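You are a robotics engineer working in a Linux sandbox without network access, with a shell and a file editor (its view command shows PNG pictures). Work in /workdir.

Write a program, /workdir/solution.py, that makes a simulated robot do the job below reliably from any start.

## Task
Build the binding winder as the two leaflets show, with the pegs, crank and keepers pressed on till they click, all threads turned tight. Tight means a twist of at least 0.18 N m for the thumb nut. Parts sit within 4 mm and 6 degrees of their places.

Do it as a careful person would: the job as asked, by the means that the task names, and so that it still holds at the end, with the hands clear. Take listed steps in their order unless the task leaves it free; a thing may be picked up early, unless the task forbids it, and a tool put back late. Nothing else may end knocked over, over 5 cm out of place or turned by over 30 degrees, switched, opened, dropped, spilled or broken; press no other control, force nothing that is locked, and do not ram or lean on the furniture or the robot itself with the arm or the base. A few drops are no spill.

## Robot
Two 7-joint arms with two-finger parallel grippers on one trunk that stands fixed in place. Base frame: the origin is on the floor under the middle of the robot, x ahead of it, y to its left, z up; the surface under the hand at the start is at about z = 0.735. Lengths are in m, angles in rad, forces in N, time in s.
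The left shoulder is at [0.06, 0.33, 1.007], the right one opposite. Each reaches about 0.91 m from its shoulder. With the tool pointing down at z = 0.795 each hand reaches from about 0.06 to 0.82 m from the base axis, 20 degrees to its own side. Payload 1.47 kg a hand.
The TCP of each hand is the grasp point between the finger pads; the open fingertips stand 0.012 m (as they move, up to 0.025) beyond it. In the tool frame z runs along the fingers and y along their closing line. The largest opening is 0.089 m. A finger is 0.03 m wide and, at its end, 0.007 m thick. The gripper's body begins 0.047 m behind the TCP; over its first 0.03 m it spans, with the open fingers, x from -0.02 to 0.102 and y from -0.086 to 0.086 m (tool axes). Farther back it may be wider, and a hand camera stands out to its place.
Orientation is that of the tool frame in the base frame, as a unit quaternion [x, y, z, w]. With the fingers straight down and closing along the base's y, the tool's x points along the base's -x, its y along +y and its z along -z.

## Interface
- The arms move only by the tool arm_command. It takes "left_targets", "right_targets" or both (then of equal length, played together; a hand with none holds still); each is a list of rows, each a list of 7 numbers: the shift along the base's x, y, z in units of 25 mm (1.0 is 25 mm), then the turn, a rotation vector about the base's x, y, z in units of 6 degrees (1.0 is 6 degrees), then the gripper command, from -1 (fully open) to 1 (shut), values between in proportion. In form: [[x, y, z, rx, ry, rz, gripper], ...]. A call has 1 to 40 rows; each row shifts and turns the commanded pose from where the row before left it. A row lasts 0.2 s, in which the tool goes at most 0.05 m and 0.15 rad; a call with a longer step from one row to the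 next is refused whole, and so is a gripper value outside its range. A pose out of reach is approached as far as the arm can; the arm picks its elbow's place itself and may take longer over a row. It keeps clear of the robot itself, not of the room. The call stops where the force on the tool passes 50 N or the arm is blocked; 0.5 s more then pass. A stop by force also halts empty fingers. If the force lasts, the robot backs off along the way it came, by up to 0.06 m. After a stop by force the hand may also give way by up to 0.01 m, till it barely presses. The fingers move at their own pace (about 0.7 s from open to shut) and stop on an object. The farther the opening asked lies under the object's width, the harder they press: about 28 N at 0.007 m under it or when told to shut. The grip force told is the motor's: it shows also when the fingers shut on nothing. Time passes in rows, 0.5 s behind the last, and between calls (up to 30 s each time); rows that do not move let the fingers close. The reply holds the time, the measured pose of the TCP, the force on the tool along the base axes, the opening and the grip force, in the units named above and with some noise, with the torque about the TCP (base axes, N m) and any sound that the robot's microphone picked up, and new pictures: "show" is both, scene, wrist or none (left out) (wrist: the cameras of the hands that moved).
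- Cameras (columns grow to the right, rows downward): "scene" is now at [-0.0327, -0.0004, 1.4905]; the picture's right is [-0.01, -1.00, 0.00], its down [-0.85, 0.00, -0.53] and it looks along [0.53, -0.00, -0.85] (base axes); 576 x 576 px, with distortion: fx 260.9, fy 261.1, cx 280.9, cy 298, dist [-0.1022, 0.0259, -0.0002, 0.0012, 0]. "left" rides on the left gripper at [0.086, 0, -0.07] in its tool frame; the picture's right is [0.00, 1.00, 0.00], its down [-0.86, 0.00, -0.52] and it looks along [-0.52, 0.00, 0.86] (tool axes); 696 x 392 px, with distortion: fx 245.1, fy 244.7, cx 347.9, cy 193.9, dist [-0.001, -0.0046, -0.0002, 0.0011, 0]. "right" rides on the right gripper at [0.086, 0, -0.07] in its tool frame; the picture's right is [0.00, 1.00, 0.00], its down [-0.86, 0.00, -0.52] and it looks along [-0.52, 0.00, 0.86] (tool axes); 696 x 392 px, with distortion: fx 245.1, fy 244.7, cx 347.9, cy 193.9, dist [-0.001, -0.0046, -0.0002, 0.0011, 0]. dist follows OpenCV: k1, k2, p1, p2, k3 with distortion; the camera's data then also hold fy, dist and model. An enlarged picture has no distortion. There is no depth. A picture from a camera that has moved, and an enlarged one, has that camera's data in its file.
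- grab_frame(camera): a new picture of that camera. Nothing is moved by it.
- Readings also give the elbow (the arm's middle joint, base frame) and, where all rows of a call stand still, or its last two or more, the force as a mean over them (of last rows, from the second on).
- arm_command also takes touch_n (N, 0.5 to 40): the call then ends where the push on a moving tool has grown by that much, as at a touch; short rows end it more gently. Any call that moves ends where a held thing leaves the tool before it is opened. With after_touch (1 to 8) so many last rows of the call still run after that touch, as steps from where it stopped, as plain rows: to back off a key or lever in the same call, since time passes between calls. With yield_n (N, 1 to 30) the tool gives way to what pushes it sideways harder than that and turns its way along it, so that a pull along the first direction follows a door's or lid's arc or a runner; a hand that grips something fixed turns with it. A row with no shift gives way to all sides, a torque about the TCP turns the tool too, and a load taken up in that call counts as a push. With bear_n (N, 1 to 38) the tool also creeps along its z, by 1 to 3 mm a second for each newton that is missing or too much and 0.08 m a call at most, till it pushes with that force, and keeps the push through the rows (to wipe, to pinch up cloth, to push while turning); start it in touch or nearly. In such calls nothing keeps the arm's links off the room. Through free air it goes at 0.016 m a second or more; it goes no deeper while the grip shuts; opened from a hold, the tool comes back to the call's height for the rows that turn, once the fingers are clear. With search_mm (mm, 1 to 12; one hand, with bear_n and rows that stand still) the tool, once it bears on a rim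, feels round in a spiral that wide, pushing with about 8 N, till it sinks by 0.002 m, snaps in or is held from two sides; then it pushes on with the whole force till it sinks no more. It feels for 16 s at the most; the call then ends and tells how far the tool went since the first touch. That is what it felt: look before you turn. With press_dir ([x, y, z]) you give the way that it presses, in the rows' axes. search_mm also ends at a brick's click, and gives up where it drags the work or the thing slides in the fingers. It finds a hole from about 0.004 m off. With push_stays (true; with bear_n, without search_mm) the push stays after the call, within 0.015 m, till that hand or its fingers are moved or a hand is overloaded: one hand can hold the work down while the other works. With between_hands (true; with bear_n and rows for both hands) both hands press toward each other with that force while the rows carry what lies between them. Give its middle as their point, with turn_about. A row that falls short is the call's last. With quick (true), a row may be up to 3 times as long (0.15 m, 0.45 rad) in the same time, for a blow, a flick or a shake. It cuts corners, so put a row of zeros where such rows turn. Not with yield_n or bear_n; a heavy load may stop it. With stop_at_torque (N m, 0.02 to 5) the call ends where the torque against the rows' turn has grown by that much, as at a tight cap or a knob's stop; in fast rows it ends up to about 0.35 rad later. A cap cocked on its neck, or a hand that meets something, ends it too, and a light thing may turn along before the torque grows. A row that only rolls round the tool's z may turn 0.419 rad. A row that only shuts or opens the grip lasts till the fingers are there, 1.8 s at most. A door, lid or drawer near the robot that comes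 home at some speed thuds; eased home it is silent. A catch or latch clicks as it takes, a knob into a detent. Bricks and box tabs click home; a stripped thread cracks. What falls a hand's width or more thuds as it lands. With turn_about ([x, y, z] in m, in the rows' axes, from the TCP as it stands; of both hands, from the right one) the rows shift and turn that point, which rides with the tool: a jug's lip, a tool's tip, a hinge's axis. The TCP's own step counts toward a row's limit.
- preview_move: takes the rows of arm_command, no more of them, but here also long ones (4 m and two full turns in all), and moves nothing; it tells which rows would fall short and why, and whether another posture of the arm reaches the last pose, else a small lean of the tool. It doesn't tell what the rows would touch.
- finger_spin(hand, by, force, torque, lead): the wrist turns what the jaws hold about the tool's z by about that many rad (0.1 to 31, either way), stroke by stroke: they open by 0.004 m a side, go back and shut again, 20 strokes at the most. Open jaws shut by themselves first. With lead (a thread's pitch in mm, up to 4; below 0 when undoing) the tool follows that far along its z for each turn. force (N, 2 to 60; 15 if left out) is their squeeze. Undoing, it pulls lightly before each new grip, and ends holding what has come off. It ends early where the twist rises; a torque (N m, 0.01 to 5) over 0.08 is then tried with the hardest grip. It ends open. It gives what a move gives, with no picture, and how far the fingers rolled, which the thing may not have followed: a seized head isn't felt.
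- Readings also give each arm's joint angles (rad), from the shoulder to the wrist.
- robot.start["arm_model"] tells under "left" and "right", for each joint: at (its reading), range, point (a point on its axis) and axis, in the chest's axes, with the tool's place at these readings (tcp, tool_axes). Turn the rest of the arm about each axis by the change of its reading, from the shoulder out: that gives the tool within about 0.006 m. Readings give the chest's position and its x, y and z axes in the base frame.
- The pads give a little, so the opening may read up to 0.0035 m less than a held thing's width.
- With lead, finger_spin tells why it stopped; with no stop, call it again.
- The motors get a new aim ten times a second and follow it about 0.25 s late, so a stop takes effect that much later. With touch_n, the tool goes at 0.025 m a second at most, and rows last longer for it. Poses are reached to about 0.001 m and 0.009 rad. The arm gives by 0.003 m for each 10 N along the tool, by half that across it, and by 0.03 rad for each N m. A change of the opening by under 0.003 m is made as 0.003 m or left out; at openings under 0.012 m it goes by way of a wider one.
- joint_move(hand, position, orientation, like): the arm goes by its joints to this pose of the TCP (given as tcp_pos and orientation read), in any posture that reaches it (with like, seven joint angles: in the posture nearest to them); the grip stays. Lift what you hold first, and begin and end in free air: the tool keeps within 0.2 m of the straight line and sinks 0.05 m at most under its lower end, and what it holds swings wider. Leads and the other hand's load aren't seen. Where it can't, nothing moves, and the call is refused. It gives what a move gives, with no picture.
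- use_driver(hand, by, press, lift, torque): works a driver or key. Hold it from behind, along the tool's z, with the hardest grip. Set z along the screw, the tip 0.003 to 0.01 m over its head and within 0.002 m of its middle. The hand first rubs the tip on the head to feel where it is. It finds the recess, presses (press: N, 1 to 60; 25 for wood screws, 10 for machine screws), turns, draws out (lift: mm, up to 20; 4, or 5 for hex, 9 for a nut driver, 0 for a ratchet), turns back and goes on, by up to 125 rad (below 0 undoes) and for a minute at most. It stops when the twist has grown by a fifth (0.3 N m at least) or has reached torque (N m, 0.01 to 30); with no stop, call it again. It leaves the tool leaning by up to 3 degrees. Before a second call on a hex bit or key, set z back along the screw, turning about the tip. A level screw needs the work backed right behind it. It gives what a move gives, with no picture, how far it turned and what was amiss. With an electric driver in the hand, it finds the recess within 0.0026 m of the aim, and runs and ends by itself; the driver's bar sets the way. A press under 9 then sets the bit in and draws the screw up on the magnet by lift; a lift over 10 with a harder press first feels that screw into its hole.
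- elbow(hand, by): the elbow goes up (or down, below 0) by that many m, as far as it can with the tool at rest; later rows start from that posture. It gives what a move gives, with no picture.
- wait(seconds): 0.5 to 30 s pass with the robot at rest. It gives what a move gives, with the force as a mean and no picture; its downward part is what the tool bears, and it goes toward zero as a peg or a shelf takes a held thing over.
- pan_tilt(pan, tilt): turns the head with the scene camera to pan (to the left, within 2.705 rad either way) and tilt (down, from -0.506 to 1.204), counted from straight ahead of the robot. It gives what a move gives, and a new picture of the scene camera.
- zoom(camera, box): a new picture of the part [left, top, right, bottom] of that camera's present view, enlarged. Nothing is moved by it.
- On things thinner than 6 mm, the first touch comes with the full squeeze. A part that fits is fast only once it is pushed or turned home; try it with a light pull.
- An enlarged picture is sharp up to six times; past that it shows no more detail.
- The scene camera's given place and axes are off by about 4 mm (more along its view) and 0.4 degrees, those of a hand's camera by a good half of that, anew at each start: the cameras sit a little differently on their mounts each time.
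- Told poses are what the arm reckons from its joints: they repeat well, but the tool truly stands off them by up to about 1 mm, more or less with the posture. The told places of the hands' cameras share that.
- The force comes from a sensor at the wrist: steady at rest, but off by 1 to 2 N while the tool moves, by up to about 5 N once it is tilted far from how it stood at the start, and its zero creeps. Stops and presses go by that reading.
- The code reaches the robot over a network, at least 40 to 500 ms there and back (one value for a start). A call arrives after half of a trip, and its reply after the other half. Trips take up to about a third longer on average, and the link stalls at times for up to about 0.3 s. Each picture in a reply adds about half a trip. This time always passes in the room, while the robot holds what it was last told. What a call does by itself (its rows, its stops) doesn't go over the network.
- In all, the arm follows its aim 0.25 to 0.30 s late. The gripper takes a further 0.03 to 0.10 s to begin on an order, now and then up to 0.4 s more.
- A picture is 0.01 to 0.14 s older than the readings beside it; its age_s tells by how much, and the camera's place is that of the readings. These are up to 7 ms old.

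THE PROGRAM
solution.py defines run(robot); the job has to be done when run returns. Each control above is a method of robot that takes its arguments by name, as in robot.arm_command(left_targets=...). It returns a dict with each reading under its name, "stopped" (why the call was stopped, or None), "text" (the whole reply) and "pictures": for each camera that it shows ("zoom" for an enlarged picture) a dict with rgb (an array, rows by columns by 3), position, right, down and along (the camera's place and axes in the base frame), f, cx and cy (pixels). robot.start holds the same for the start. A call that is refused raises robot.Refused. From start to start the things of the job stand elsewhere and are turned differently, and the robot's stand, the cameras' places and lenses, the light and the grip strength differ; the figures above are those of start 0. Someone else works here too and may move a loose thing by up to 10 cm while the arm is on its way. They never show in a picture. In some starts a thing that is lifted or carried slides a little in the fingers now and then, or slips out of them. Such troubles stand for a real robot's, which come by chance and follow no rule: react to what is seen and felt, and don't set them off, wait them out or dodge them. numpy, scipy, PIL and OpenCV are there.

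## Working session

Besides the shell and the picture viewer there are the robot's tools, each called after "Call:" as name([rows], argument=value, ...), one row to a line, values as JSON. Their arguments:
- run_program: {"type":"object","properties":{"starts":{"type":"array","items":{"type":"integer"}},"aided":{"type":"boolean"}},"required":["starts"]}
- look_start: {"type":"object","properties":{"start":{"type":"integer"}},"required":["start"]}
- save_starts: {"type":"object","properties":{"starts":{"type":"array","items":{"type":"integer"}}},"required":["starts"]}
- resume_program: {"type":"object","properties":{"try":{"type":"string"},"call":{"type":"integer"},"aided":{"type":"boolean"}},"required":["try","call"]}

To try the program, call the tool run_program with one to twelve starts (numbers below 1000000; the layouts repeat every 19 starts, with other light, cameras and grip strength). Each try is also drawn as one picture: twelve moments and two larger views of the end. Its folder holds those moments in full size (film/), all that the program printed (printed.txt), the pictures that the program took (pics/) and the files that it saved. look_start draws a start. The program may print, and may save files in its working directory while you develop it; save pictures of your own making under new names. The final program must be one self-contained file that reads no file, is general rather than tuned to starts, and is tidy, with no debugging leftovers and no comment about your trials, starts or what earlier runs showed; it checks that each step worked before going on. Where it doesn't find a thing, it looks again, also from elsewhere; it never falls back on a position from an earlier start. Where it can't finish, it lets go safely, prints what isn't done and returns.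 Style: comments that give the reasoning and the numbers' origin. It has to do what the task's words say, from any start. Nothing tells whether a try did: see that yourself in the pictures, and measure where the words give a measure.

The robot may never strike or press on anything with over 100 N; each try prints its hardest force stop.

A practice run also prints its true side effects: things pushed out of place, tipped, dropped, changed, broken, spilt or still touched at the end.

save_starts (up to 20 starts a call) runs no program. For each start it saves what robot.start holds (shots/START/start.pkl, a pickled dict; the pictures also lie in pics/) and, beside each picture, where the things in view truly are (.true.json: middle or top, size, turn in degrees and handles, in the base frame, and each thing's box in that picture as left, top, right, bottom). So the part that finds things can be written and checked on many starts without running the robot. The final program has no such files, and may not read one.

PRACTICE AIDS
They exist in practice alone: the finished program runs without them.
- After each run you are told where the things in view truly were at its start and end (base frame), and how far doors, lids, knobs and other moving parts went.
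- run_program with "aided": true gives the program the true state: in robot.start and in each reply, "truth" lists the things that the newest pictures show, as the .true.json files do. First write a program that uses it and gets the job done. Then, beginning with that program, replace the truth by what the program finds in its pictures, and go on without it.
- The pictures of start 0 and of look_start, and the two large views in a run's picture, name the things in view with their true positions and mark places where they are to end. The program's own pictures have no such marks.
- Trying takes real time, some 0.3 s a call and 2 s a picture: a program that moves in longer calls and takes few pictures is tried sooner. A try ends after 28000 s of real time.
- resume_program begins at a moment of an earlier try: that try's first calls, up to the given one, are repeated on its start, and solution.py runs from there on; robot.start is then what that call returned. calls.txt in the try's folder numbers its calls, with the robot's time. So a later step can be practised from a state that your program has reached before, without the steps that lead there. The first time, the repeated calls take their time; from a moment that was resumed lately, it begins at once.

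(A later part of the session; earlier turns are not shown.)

View /workdir/v/a.png

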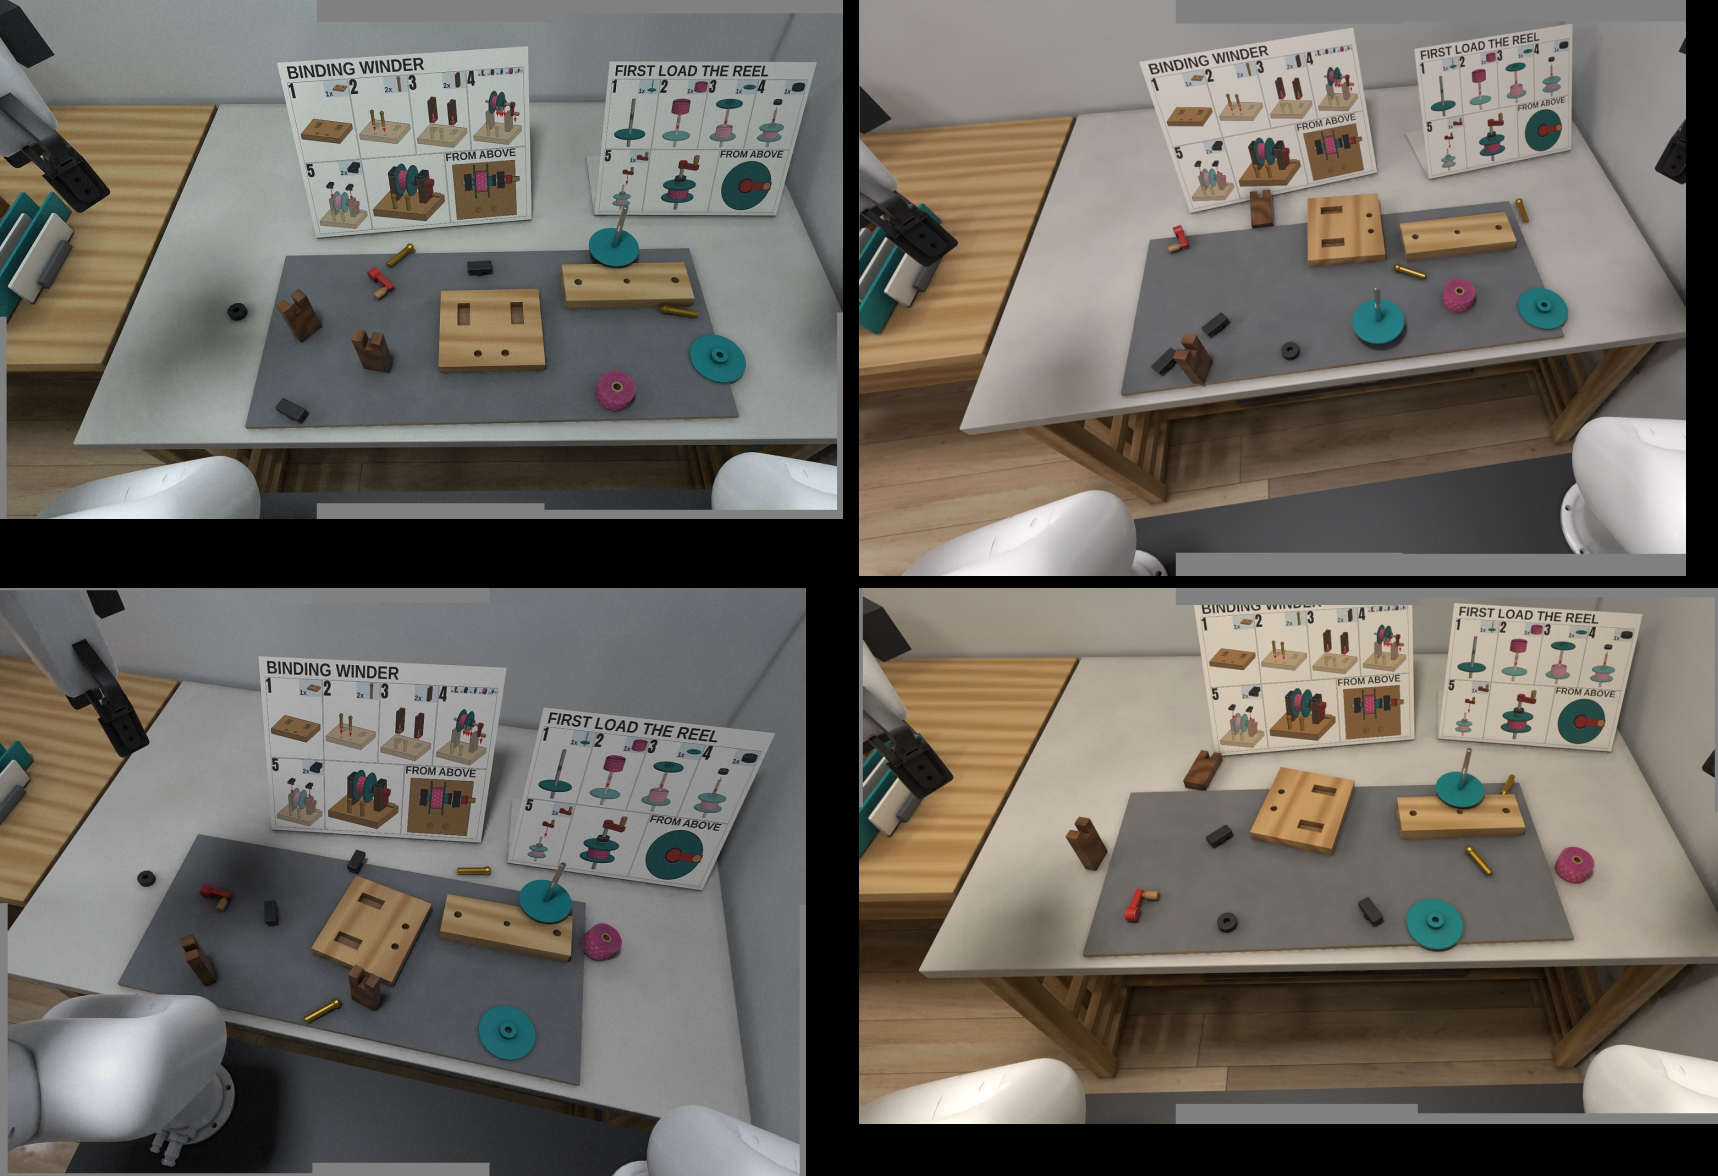

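```bash
cd /workdir; ls; cat build.sh; nproc; free -g
```

```text
build.sh
exp
full.py
lib.py
mont.py
ortho.py
pics
runs
shots
sm.py
solution.py
src
start0
tr.py
v
#!/bin/bash
cd /workdir; cat src/[a-y]_*.py > lib.py; cat lib.py src/z_*.py > full.py 2>/dev/null; true
2
               total        used        free      shared  buff/cache   available
Mem:               3           0           3           0           0           3
Swap:              0           0           0
```

```bash
cd /workdir; cat src/a_head.py src/b_shapes.py src/c_view.py
```

```text
"""Build the binding winder: load the reel, then fit pegs, uprights, reel and keepers to the base.

Every part has a small solid model.  Parts are found by colour in the head camera and measured by
laying the model's edges onto enlarged pictures of a hand camera.  Grips and arm postures are planned
against the same models.  A part that no hand can take straight to its place is set down on the way.

Lengths are in m and angles in rad; model dimensions are written in mm, as measured in pictures.
A pose is a 4 x 4 matrix.
"""
import itertools

import cv2
import numpy as np
from scipy.spatial import ConvexHull
from scipy.spatial.transform import Rotation

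MM = 0.001
DEG = np.pi / 180
EX, EY, UP = np.eye(3)
HANDS = ("left", "right")
TABLE_Z = 0.735                 # given with the task
BOARD_Z = TABLE_Z + 9 * MM      # top of the grey project board


class Setback(Exception):
    """A step did not work; it is looked at afresh and tried again."""


class GiveUp(Exception):
    """The job cannot be finished."""


# ---------------------------------------------------------------------------------------------
# Poses
# ---------------------------------------------------------------------------------------------

def norm(v):
    return float(np.linalg.norm(v))


def unit(v):
    return np.asarray(v, float) / max(norm(v), 1e-12)


def rot(vector):
    return cv2.Rodrigues(np.array(vector, float))[0]


def rotvec(R):
    return Rotation.from_matrix(R).as_rotvec()


def angle_between(a, b):
    return float(np.arccos(np.clip(unit(a) @ unit(b), -1, 1)))


def swing(a, b):
    """The least rotation that takes direction a to direction b."""
    axis = np.cross(a, b)
    if norm(axis) < 1e-9:
        axis = np.cross(a, EX if abs(unit(a)[0]) < 0.9 else EY)
    return rot(unit(axis) * angle_between(a, b))


def pose(R=None, p=(0, 0, 0)):
    T = np.eye(4)
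    if R is not None:
        T[:3, :3] = R
    T[:3, 3] = p
    return T


def at_mm(x, y, z):
    return pose(p=np.array([x, y, z]) * MM)


def spin(angle):
    return pose(rot(UP * angle))


def inverse(T):
    return pose(T[:3, :3].T, -T[:3, :3].T @ T[:3, 3])


def carry(T, points):
    return np.asarray(points) @ T[:3, :3].T + T[:3, 3]


def shifted(T, shift):
    return pose(T[:3, :3], T[:3, 3] + shift)


def turned(T, R, about):
    """Pose T after the rotation R about a point."""
    return pose(R @ T[:3, :3], R @ (T[:3, 3] - about) + about)


def yaw_of(T):
    return float(np.arctan2(T[1, 0], T[0, 0]))


def heading(angle):
    return np.array([np.cos(angle), np.sin(angle), 0.0])


def wrap(angle):
    return (angle + np.pi) % (2 * np.pi) - np.pi


def tool_pose(p, closing, along):
    """Tool pose from its closing line (y) and the direction of its fingers (z)."""
    z = unit(along)
    y = unit(closing - z * (closing @ z))
    return pose(np.c_[np.cross(y, z), y, z], p)


def tool_down(p, yaw):
    """Fingers straight down; at yaw 0 the camera is on the robot's side and looks ahead."""
    return tool_pose(p, heading(yaw + np.pi / 2), -UP)


# ---------------------------------------------------------------------------------------------
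# Solid models
# ---------------------------------------------------------------------------------------------

class Solid:
    """A convex piece: its corners, its face planes (normals @ x <= offsets inside) and its edges."""

    def __init__(self, corners_mm, colour=None):
        corners = np.asarray(corners_mm, float) * MM
        hull = ConvexHull(corners)
        self.corners, self.colour = corners[hull.vertices], colour
        _, first = np.unique(np.round(hull.equations, 5) + 0.0, axis=0, return_index=True)
        self.normals, self.offsets = hull.equations[first, :3], -hull.equations[first, 3]
        self.centre = (corners.min(0) + corners.max(0)) / 2
        self.radius = np.linalg.norm(corners - self.centre, axis=1).max()
        face, k = np.nonzero(hull.neighbors > np.arange(len(hull.simplices))[:, None])
        one, two = hull.equations[face, :3], hull.equations[hull.neighbors[face, k], :3]
        ends = corners[hull.simplices[face, (k + 1) % 3]], corners[hull.simplices[face, (k + 2) % 3]]
        self.edges = np.hstack([*ends, one, two])[(one * two).sum(1) < 0.99999]

    def gap(self, points):
        """Distance of points from the piece (a little short near edges), below zero inside."""
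        return (points @ self.normals.T - self.offsets).max(-1)

    def hides(self, eye, points, skin):
        """Which points the piece, grown by skin, hides from the eye."""
        rate = (points - eye) @ self.normals.T
        room = self.offsets + skin - self.normals @ eye
        t = room / np.where(np.abs(rate) < 1e-12, 1e-12, rate)
        enter = np.where(rate < -1e-12, t, 0).max(1)
        leave = np.where(rate > -1e-12, t, 1).min(1)
        return enter < np.minimum(leave, 1)


def cuboid(xs, ys, zs, colour=None):
    return Solid(list(itertools.product(xs, ys, zs)), colour)


def circle(x, y, z, radius, sides=32):
    a = np.arange(sides) * 2 * np.pi / sides
    return np.c_[x + radius * np.cos(a), y + radius * np.sin(a), np.full(sides, float(z))]


def lathe(profile, colour=None, sides=32, x=0.0):
    """A turned piece from (radius, height) pairs."""
    return Solid(np.vstack([circle(x, 0, z, r, sides) for r, z in profile]), colour)


def rectangle(x, y, z, half_x, half_y):
    return np.array([[x + a * half_x, y + b * half_y, z] for a, b in ((-1, -1), (1, -1), (1, 1), (-1, 1))], float)


def along_edges(edges, spacing):
    """Evenly spaced points on edges, each with the row of its edge."""
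    lengths = np.linalg.norm(edges[:, 3:6] - edges[:, :3], axis=1)
    counts = np.maximum(1, np.round(lengths / spacing)).astype(int)
    index = np.repeat(np.arange(len(edges)), counts)
    share = (np.arange(len(index)) - np.repeat(np.cumsum(counts) - counts, counts) + 0.5) / counts[index]
    rows = edges[index]
    return rows[:, :3] + (rows[:, 3:6] - rows[:, :3]) * share[:, None], rows


class Shape:
    """Convex pieces, plus the rims of holes as (polygon in mm, normal of the face they lie in)."""

    def __init__(self, solids, rims=(), spacing=1.5 * MM):
        self.solids, self.rims = list(solids), list(rims)
        self.corners = np.vstack([s.corners for s in self.solids])
        self.centre = (self.corners.min(0) + self.corners.max(0)) / 2
        self.radius = np.linalg.norm(self.corners - self.centre, axis=1).max()
        points, rows = [], []
        for solid in self.solids:
            p, r = along_edges(solid.edges, spacing)
            # Where two pieces meet there is no edge to be seen.
            outer = np.ones(len(p), bool)
            for other in self.solids:
                if other is not solid:
                    outer &= other.gap(p) > 0.05 * MM
            points.append(p[outer])
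            rows.append(r[outer])
        on_solid = sum(map(len, points))
        for polygon, normal in self.rims:
            start = polygon * MM
            p, r = along_edges(np.hstack([start, np.roll(start, 1, 0), np.tile(normal, (len(start), 2))]), spacing)
            points.append(p)
            rows.append(r)
        self.points, rows = np.vstack(points), np.vstack(rows)
        self.tangents = rows[:, 3:6] - rows[:, :3]
        self.tangents /= np.linalg.norm(self.tangents, axis=1, keepdims=True)
        self.sides = rows[:, 6:9], rows[:, 9:12]
        # Rims and creases of over 50 degrees show whenever they face the camera, other edges only as outline.
        self.sharp = ((self.sides[0] * self.sides[1]).sum(1) < 0.64) | (np.arange(len(rows)) >= on_solid)
        self.skin = self.cover_surface(max(2.5 * MM, spacing * 1.5))

    def cover_surface(self, spacing):
        """Points all over the surface, for testing clearances."""
        found = []
        for solid in self.solids:
            low, high = solid.corners.min(0), solid.corners.max(0)
            axes = [np.linspace(a, b, int(np.ceil((b - a) / spacing)) + 1) for a, b in zip(low, high)]
            grid = np.stack(np.meshgrid(*axes, indexing="ij"), -1).reshape(-1, 3)
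            gaps = (grid @ solid.normals.T - solid.offsets).astype(np.float32)
            near = np.abs(gaps.max(1)) < 0.55 * spacing
            face = gaps[near].argmax(1)
            onto = grid[near] - solid.normals[face] * gaps[near].max(1)[:, None]
            found += [onto[solid.gap(onto) < 0.2 * MM], solid.corners]
        return np.vstack(found)

    def moved(self, T):
        """Pieces and rims in another frame, to be joined into a larger shape."""
        return ([Solid(carry(T, s.corners) / MM, s.colour) for s in self.solids],
                [(carry(T, polygon * MM) / MM, T[:3, :3] @ normal) for polygon, normal in self.rims])


def bore(radius, bottom, top):
    return [(circle(0, 0, top, radius), UP), (circle(0, 0, bottom, radius), -UP)]


def prong(side):
    outline = [(5.5, 0), (22, 0), (22, 92), (8, 92), (5.5, 88)]
    return Solid([(x, side * y, z) for x in (-10, 10) for y, z in outline], "brown")


# Each part has its origin in the middle of its underside and z along the way it is put on.
SHAPES = {
    "board": Shape([cuboid((-380, 380), (-170, 170), (0, 9))], spacing=12 * MM),
    "base": Shape([cuboid((-85, 85), (-75, 75), (0, 22), "wood")],
                  [(rectangle(x, 25, 22, 10.5, 22.5), UP) for x in (-45, 45)]
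                  + [(circle(x, -52, 22, 6.4, 16), UP) for x in (-22, 22)], spacing=3 * MM),
    "block": Shape([cuboid((-110, 110), (-40, 40), (0, 26), "wood")],
                   [(circle(x, 0, 26, r, 16), UP) for x, r in ((-85, 6.5), (0, 5.5), (85, 6.5))], spacing=3 * MM),
    "axle": Shape([lathe([(4, 0), (5, 1), (5, 26)], sides=24), lathe([(12.5, 26), (12.5, 32)], "teal"),
                   lathe([(44.3, 32), (45, 32.7), (45, 36.3), (44.3, 37)], "teal", 64),
                   lathe([(5, 37), (5, 133), (4, 134)], sides=24)], spacing=2 * MM),
    "roll": Shape([lathe([(28, 0), (28, 32)], "pink", 48)], bore(8.7, 0, 32) + bore(5.7, 0, 32), spacing=2 * MM),
    "disc": Shape([lathe([(44.3, 0), (45, 0.7), (45, 4.3), (44.3, 5)], "teal", 64),
                   lathe([(12.5, 5), (12.5, 13)], "teal")], bore(5.4, 0, 13), spacing=2 * MM),
    "nut": Shape([lathe([(15.5, 0), (15.5, 12)], "black", 12)], bore(5.7, 0, 12), spacing=1 * MM),
    "crank": Shape([lathe([(11, 0), (11, 17)], "red"), cuboid((7, 46), (-8, 8), (1, 12), "red"),
                   lathe([(4, 12), (4, 16)], "wood", 16, 38),
                   lathe([(4, 16), (7, 20), (7, 36), (5, 38)], "wood", 24, 38)],
                   [(circle(0, 0, 0, 5.3), -UP)], spacing=1 * MM),
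    "peg": Shape([lathe([(5, 0), (6, 1), (6, 52)], "gold", 24),
                  lathe([(6, 52), (7.8, 57), (7.8, 59), (4, 63)], "gold", 24)], spacing=1 * MM),
    "upright": Shape([prong(-1), prong(1), cuboid((-10, 10), (-5.5, 5.5), (0, 71), "brown")]),
    "keeper": Shape([cuboid((-10, 10), (-22, 22), (10, 20), "black"), cuboid((-10, 10), (-5, 5), (0, 10), "black")],
                    spacing=1 * MM),
}


# ---------------------------------------------------------------------------------------------
# Pictures
# ---------------------------------------------------------------------------------------------

class View:
    """An undistorted picture with its camera's pose (axes: right, down, along)."""

    def __init__(self, camera, rgb, told, f, centre):
        self.camera, self.rgb, self.told, self.f, self.centre = camera, rgb, told, f, np.array(centre, float)
        self.T = told               # the told pose once the mount's error is taken off
        self.screens = []           # (solid, pose) of the robot's own pieces that may be in the way
        self.levels = []

    def project(self, points):
        local = (np.asarray(points) - self.T[:3, 3]) @ self.T[:3, :3]
        return self.f * local[..., :2] / np.maximum(local[..., 2:], 1e-3) + self.centre

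    def on_plane(self, pixels, z):
        """Where the rays of these pixels meet the level plane at height z."""
        xy = (np.asarray(pixels, float) - self.centre) / self.f
        rays = np.concatenate([xy, np.ones_like(xy[..., :1])], -1) @ self.T[:3, :3].T
        return self.T[:3, 3] + rays * (z - self.T[2, 3]) / np.minimum(rays[..., 2:], -1e-3)

    def pixel_size(self, point):
        return max((point - self.T[:3, 3]) @ self.T[:3, 2], 0.02) / self.f

    def contains(self, pixels, margin=0):
        h, w = self.rgb.shape[:2]
        return ((pixels >= margin) & (pixels <= np.array([w, h]) - 1 - margin)).all(-1)

    def level(self, k):
        """The picture halved k times, as logarithms so that an edge in shadow counts like a lit one."""
        if not self.levels:
            self.levels.append(np.log(cv2.GaussianBlur(self.rgb.astype(np.float32), (0, 0), 0.7) + 20))
        while len(self.levels) <= k:
            self.levels.append(cv2.pyrDown(self.levels[-1]))
        return self.levels[k]


def camera_pose(picture):
    axes = np.c_[picture["right"], picture["down"], picture["along"]]
    return pose(Rotation.from_matrix(axes).as_matrix(), picture["position"])


def view_of(camera, picture):
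    return View(camera, picture["rgb"], camera_pose(picture), picture["f"], (picture["cx"], picture["cy"]))


def stitch(tiles):
    """One large view from enlarged pictures that were taken from the same place."""
    f = min(t.f for t in tiles)
    low = np.min([-t.centre / t.f for t in tiles], 0)
    high = np.max([(np.array(t.rgb.shape[1::-1]) - t.centre) / t.f for t in tiles], 0)
    size, centre = tuple(((high - low) * f).astype(int)), -low * f
    total, weight = np.zeros(size[::-1] + (3,), np.float32), np.zeros(size[::-1], np.float32)
    for tile in tiles:
        warp = np.c_[np.eye(2) * f / tile.f, centre - tile.centre * f / tile.f]
        h, w = tile.rgb.shape[:2]
        # Fading each tile out at its border leaves no seam that could pass for an edge.
        fade = np.outer(np.minimum(np.arange(h), np.arange(h)[::-1]) + 0.01,
                        np.minimum(np.arange(w), np.arange(w)[::-1]) + 0.01).astype(np.float32)
        fade = cv2.warpAffine(fade, warp, size)
        total += cv2.warpAffine(tile.rgb, warp, size, borderMode=cv2.BORDER_REPLICATE) * fade[..., None]
        weight += fade
    rgb = np.where(weight[..., None] > 0, total / np.maximum(weight, 1e-6)[..., None] + 0.5, 128)
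    return View(tiles[0].camera, rgb.astype(np.uint8), tiles[0].told, f, centre)
```

```bash
cd /workdir; cat exp/lib0.py exp/lib1.py exp/e5.py; cat tr.py
```

```text
import numpy as np, pickle, time
from scipy.spatial.transform import Rotation as Rot
def rv(v): return Rot.from_rotvec(v).as_matrix()
def Rz(a): return rv([0,0,a])
def Ry(a): return rv([0,a,0])
def Rx(a): return rv([a,0,0])
D=np.radians
DOWN=np.diag([-1.,1,-1])
def tool(yaw,pitch=0.):
    # pitch>0: camera side goes up
    return Rz(yaw)@DOWN@Ry(pitch)
CAM_P=np.array([0.086,0,-0.07]); CAM_A=np.array([-0.516,0,0.8566])
class Bot:
    def __init__(s,robot):
        s.r=robot; s.last=robot.start; s.grip={'left':-1,'right':-1}; s.shots=[]
        for h in s.grip:
            if robot.start[h+'_grip_force']>5: s.grip[h]=1
            else: s.grip[h]=1-2*robot.start[h+'_grip_width']/0.0888
    def call(s,name,**k):
        r=getattr(s.r,name)(**k)
        if 'left_tcp_pos' in r: s.last=r
        if r.get('stopped'): print('STOP',name,r['stopped'])
        return r
    def pose(s,h):
        return np.array(s.last[h+'_tcp_pos']),Rot.from_quat(s.last[h+'_orientation']).as_matrix()
    def move(s,h,p=None,R=None,g=None,step=0.04,hold=0,**k):
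        p0,R0=s.pose(h)
        if g is not None: s.grip[h]=g
        d=np.zeros(3) if p is None else np.array(p)-p0
        w=np.zeros(3) if R is None else Rot.from_matrix(R@R0.T).as_rotvec()
        n=int(max(1,np.ceil(np.linalg.norm(d)/step),np.ceil(np.linalg.norm(w)/0.13)))
        g=float(np.clip(s.grip[h],-1,1))
        rows=[list(d/n/0.025)+list(w/n/D(6))+[g]]*n+[[0]*6+[g]]*hold
        rows=[[float(x) for x in r] for r in rows]
        for i in range(0,len(rows),40):
            r=s.call('arm_command',**{h+'_targets':rows[i:i+40]},**k)
            if r['stopped']: break
        return r
    def rel(s,h,d,**k): return s.move(h,s.pose(h)[0]+np.array(d),**k)
    def width(s,h,w,**k): return s.move(h,g=1-2*w/0.0888,**k)
    def aim(s,h,target,dist,yaw,pitch=0.):
        R=tool(yaw,pitch); p=np.array(target)-R@(CAM_P+CAM_A*dist)
        return s.move(h,p,R,hold=1)
    def keep(s,tag,cam,pic):
        s.shots.append(dict(tag=tag,cam=cam,pic=pic,read={k:v for k,v in s.last.items() if k not in('pictures','text')}))
    def grab(s,cam,tag=''):
        r=s.call('grab_frame',camera=cam); s.keep(tag,cam,r['pictures'][cam]); return r['pictures'][cam]
    def zoomat(s,cam,P,rad,tag=''):
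        c=s.r.start['pictures'].get(cam) or dict(f=245.,cx=348,cy=194)
        if cam=='scene':
            c=s.scene; pos=c['position']; M=np.array([c['right'],c['down'],c['along']]); W,H=576,576
        else:
            p,R=s.pose(cam); pos=p+R@CAM_P; M=np.array([[0,1,0],[-0.8566,0,-0.516],CAM_A])@R.T; W,H=696,392
        q=M@(np.array(P)-pos); x,y=q[0]/q[2],q[1]/q[2]
        if cam=='scene':
            r2=x*x+y*y; kk=1+c['dist'][0]*r2+c['dist'][1]*r2*r2; x*=kk;y*=kk
        u=c['cx']+c['f']*x; v=c['cy']+c['f']*y; r=c['f']*rad/q[2]
        box=[int(max(0,u-r)),int(max(0,v-r)),int(min(W,u+r)),int(min(H,v+r))]
        z=s.call('zoom',camera=cam,box=box); s.keep(tag,cam,z['pictures']['zoom']); return z['pictures']['zoom']
    def save(s): pickle.dump(s.shots,open('shots.pkl','wb'))
LO=np.array([-3.054,-2.024,-3.054,-0.052,-3.054,-1.658,-3.054]);HI=np.array([3.054,2.059,3.054,3.159,3.054,3.106,3.054])
SH={'left':np.array([0.06,0.33,1.007]),'right':np.array([0.06,-0.33,1.007])}
SG={'left':np.array([-1,1,-1,1,-1,1,-1.]),'right':np.ones(7)}
T0=np.diag([-1.,-1,1]);LA=np.array([0.0525,0,0.293]);LB=np.array([-0.0775,0,0.3425]);LC=np.array([-0.076,0,0.2468])
def bz(a):
    c,s=np.cos(a),np.sin(a);M=np.zeros(np.shape(a)+(3,3));M[...,0,0]=M[...,1,1]=c;M[...,0,1]=-s;M[...,1,0]=s;M[...,2,2]=1;return M
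def by(a):
    c,s=np.cos(a),np.sin(a);M=np.zeros(np.shape(a)+(3,3));M[...,0,0]=M[...,2,2]=c;M[...,0,2]=s;M[...,2,0]=-s;M[...,1,1]=1;return M
def fk(h,q):
    q=np.asarray(q)*SG[h];R3=bz(q[...,0])@by(q[...,1])@bz(q[...,2]);E=SH[h]+R3@LA;R4=R3@by(q[...,3]);W=E+R4@LB
    R6=R4@bz(q[...,4])@by(q[...,5]);return E,W,W+R6@LC,R6@bz(q[...,6])@T0
def ik(h,p,R):
    q7=np.linspace(-2.95,2.95,237);R6=R@T0@bz(-q7);v=p-R6@LC-SH[h]
    a,b=np.linalg.norm(LA),np.linalg.norm(LB);c=((v*v).sum(1)-a*a-b*b)/(2*a*b);q4=0.3998+np.arccos(np.clip(c,-1,1))
    v4=by(-q4)@LA+LB;v6=np.einsum('nji,nj->ni',R6,v);k=v4[:,2]/np.hypot(v6[:,0],v6[:,2]);ok=(abs(c)<1)&(abs(k)<1)
    q7,R6,v,q4,v4,v6,k=[x[ok] for x in (q7,R6,v,q4,v4,v6,k)];out=[]
    for s in(1,-1):
        q6=np.arctan2(-v6[:,0],v6[:,2])+s*np.arccos(k);R5=R6@by(-q6);v5=np.einsum('nji,nj->ni',R5,v)
        q5=np.arctan2(0,v4[:,0])-np.arctan2(v5[:,1],v5[:,0]);R3=R5@bz(-q5)@by(-q4)
        for f in(1,-1):
            out.append(np.c_[np.arctan2(f*R3[:,1,2],f*R3[:,0,2]),f*np.arccos(np.clip(R3[:,2,2],-1,1)),np.arctan2(f*R3[:,2,1],-f*R3[:,2,0]),q4,q5,q6,q7])
    Q=(np.vstack(out)+np.pi)%(2*np.pi)-np.pi;Q=Q*SG[h];return Q[((Q>LO+0.05)&(Q<HI-0.05)).all(1)]
def best(h,p,R):
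    Q=ik(h,np.array(p),R)
    if not len(Q): return None
    E,W,_,_=fk(h,Q);cost=-5*E[:,2]+0.3*Q[:,2]**2+0.1*Q[:,4]**2+0.05*Q[:,0]**2+(np.maximum(0,0.4-np.minimum(Q-LO,HI-Q))**2).sum(1)*5
    return Q[cost.argmin()]
def tip(w): return 0.012+np.sqrt(.055**2-(.035465-(.0888-w)/2)**2)-.042039
def jm(b,h,p,R):
    q=best(h,p,R);t=b.last['time_s']
    r=b.call('joint_move',hand=h,position=[float(x) for x in p],orientation=[float(x) for x in Rot.from_matrix(R).as_quat()],like=[float(x) for x in q])
    print('jm',h,'dq',np.round(np.array(r[h+'_joint angles'])-q,2),'err',np.round((b.pose(h)[0]-p)*1000,1),'t',round(r['time_s']-t,1));return r
SKIP=('time_s','left_','right_','chest','head pan','left joints','right joints','hardest','stops so')
def say(b,h,tag):
    r=b.last;print(tag,'t',r['time_s'],r[h+'_tcp_pos'],'F',r[h+'_force'],'T',r[h+'_torque'],'w',r[h+'_grip_width'],r[h+'_grip_force'],'|',' / '.join(l for l in r['text'].split('\n') if not l.startswith(SKIP)))
def truth(b,name,cam='scene'):
    r=b.call('grab_frame',camera=cam);T=r['truth'];T=T['things'] if isinstance(T,dict) and 'things' in T else T
    L=[t for t in T if t['name']==name];print('  truth',[(t['name'],t['centre'],t['yaw'],t['tilt']) for t in L]);return L
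def still(b,h,n=2,**k): return b.call('arm_command',**{h+'_targets':[[0,0,0,0,0,0,float(b.grip[h])]]*n},**k)
def pick(b,h,p,R,wopen,up=0.1):
    p=np.array(p);b.width(h,wopen);jm(b,h,p+[0,0,up],R);b.move(h,p+[0,0,0.02],R);b.move(h,p,R,step=0.01);b.move(h,g=1);say(b,h,'grip');b.rel(h,[0,0,up],step=0.02);say(b,h,'lift')
def put(b,h,p,R,zrim,zend,force=6):
    """p: xy of the TCP; zrim: TCP height at first contact; zend: when home"""
    jm(b,h,[p[0],p[1],zrim+0.05],R);b.move(h,[p[0],p[1],zrim+0.006],R);b.move(h,[p[0],p[1],zrim-0.008],step=0.002,touch_n=3);say(b,h,'touch')
    if b.last['stopped']: still(b,h,bear_n=force,search_mm=4,press_dir=[0,0,-1]);say(b,h,'search')
    b.move(h,[*b.pose(h)[0][:2],zend-0.003],step=0.004,touch_n=6);say(b,h,'down')
def run(robot):
    b=Bot(robot)
    try:
        for h,s in(('left',1),('right',-1)):
            p,R=b.pose(h)
            b.move(h,[p[0],p[1],1.12],R)
        rows={}
        for h,s in(('left',1),('right',-1)):
            jm(b,h,[0.33,0.38*s,1.18],tool(D(-35*s)))
        r=b.call('grab_frame',camera='scene');c=r['pictures']['scene'];b.keep('raw','scene',c)
        P=np.array([[x,y,0.735] for x in(0.15,0.5,0.85) for y in(-0.5,0.1,0.68)]+[[0.92,y,1.0] for y in(-0.5,0.4)])
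        q=(P-c['position'])@np.c_[c['right'],c['down'],c['along']];xy=q[:,:2]/q[:,2:];r2=(xy**2).sum(1,keepdims=True)
        uv=np.clip(xy*(1+c['dist'][0]*r2+c['dist'][1]*r2*r2)*c['f']+[c['cx'],c['cy']],0,576);lo,hi=uv.min(0),uv.max(0)
        side=max((hi[0]-lo[0])/3,(hi[1]-lo[1])/2)+8
        for v in np.linspace(lo[1],hi[1]-side,2):
            for u in np.linspace(lo[0],hi[0]-side,3):
                z=b.call('zoom',camera='scene',box=[int(u),int(v),int(u+side),int(v+side)]);b.keep('tile','scene',z['pictures']['zoom'])
        for h in('left','right'):
            z=b.call('zoom',camera=h,box=[0,0,696,392]);b.keep('wide',h,z['pictures']['zoom'])
        pickle.dump(r['truth'],open('truth.pkl','wb'))
    finally: b.save()
import json,sys,pickle
def truth(s):
    seen=[]
    for c in ('scene','left','right'):
        for t in json.load(open(f'shots/{s}/pics/000_{c}.true.json'))['things']:
            if not any(t['name']==u['name'] and t['centre']==u['centre'] for u in seen): seen.append(t)
    return seen
if __name__=='__main__':
    from collections import defaultdict
    D=defaultdict(list)
    for s in range(19):
        for t in truth(s): D[t['name']].append((s,t))
    for n,l in D.items():
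        print('==',n, {tuple(t['size']) for s,t in l})
        print(' | '.join(f"{s}: {t['centre'][0]:.3f} {t['centre'][1]:.3f} {t['centre'][2]:.3f} y{t['yaw']:.0f} t{t['tilt']}" for s,t in l))
```

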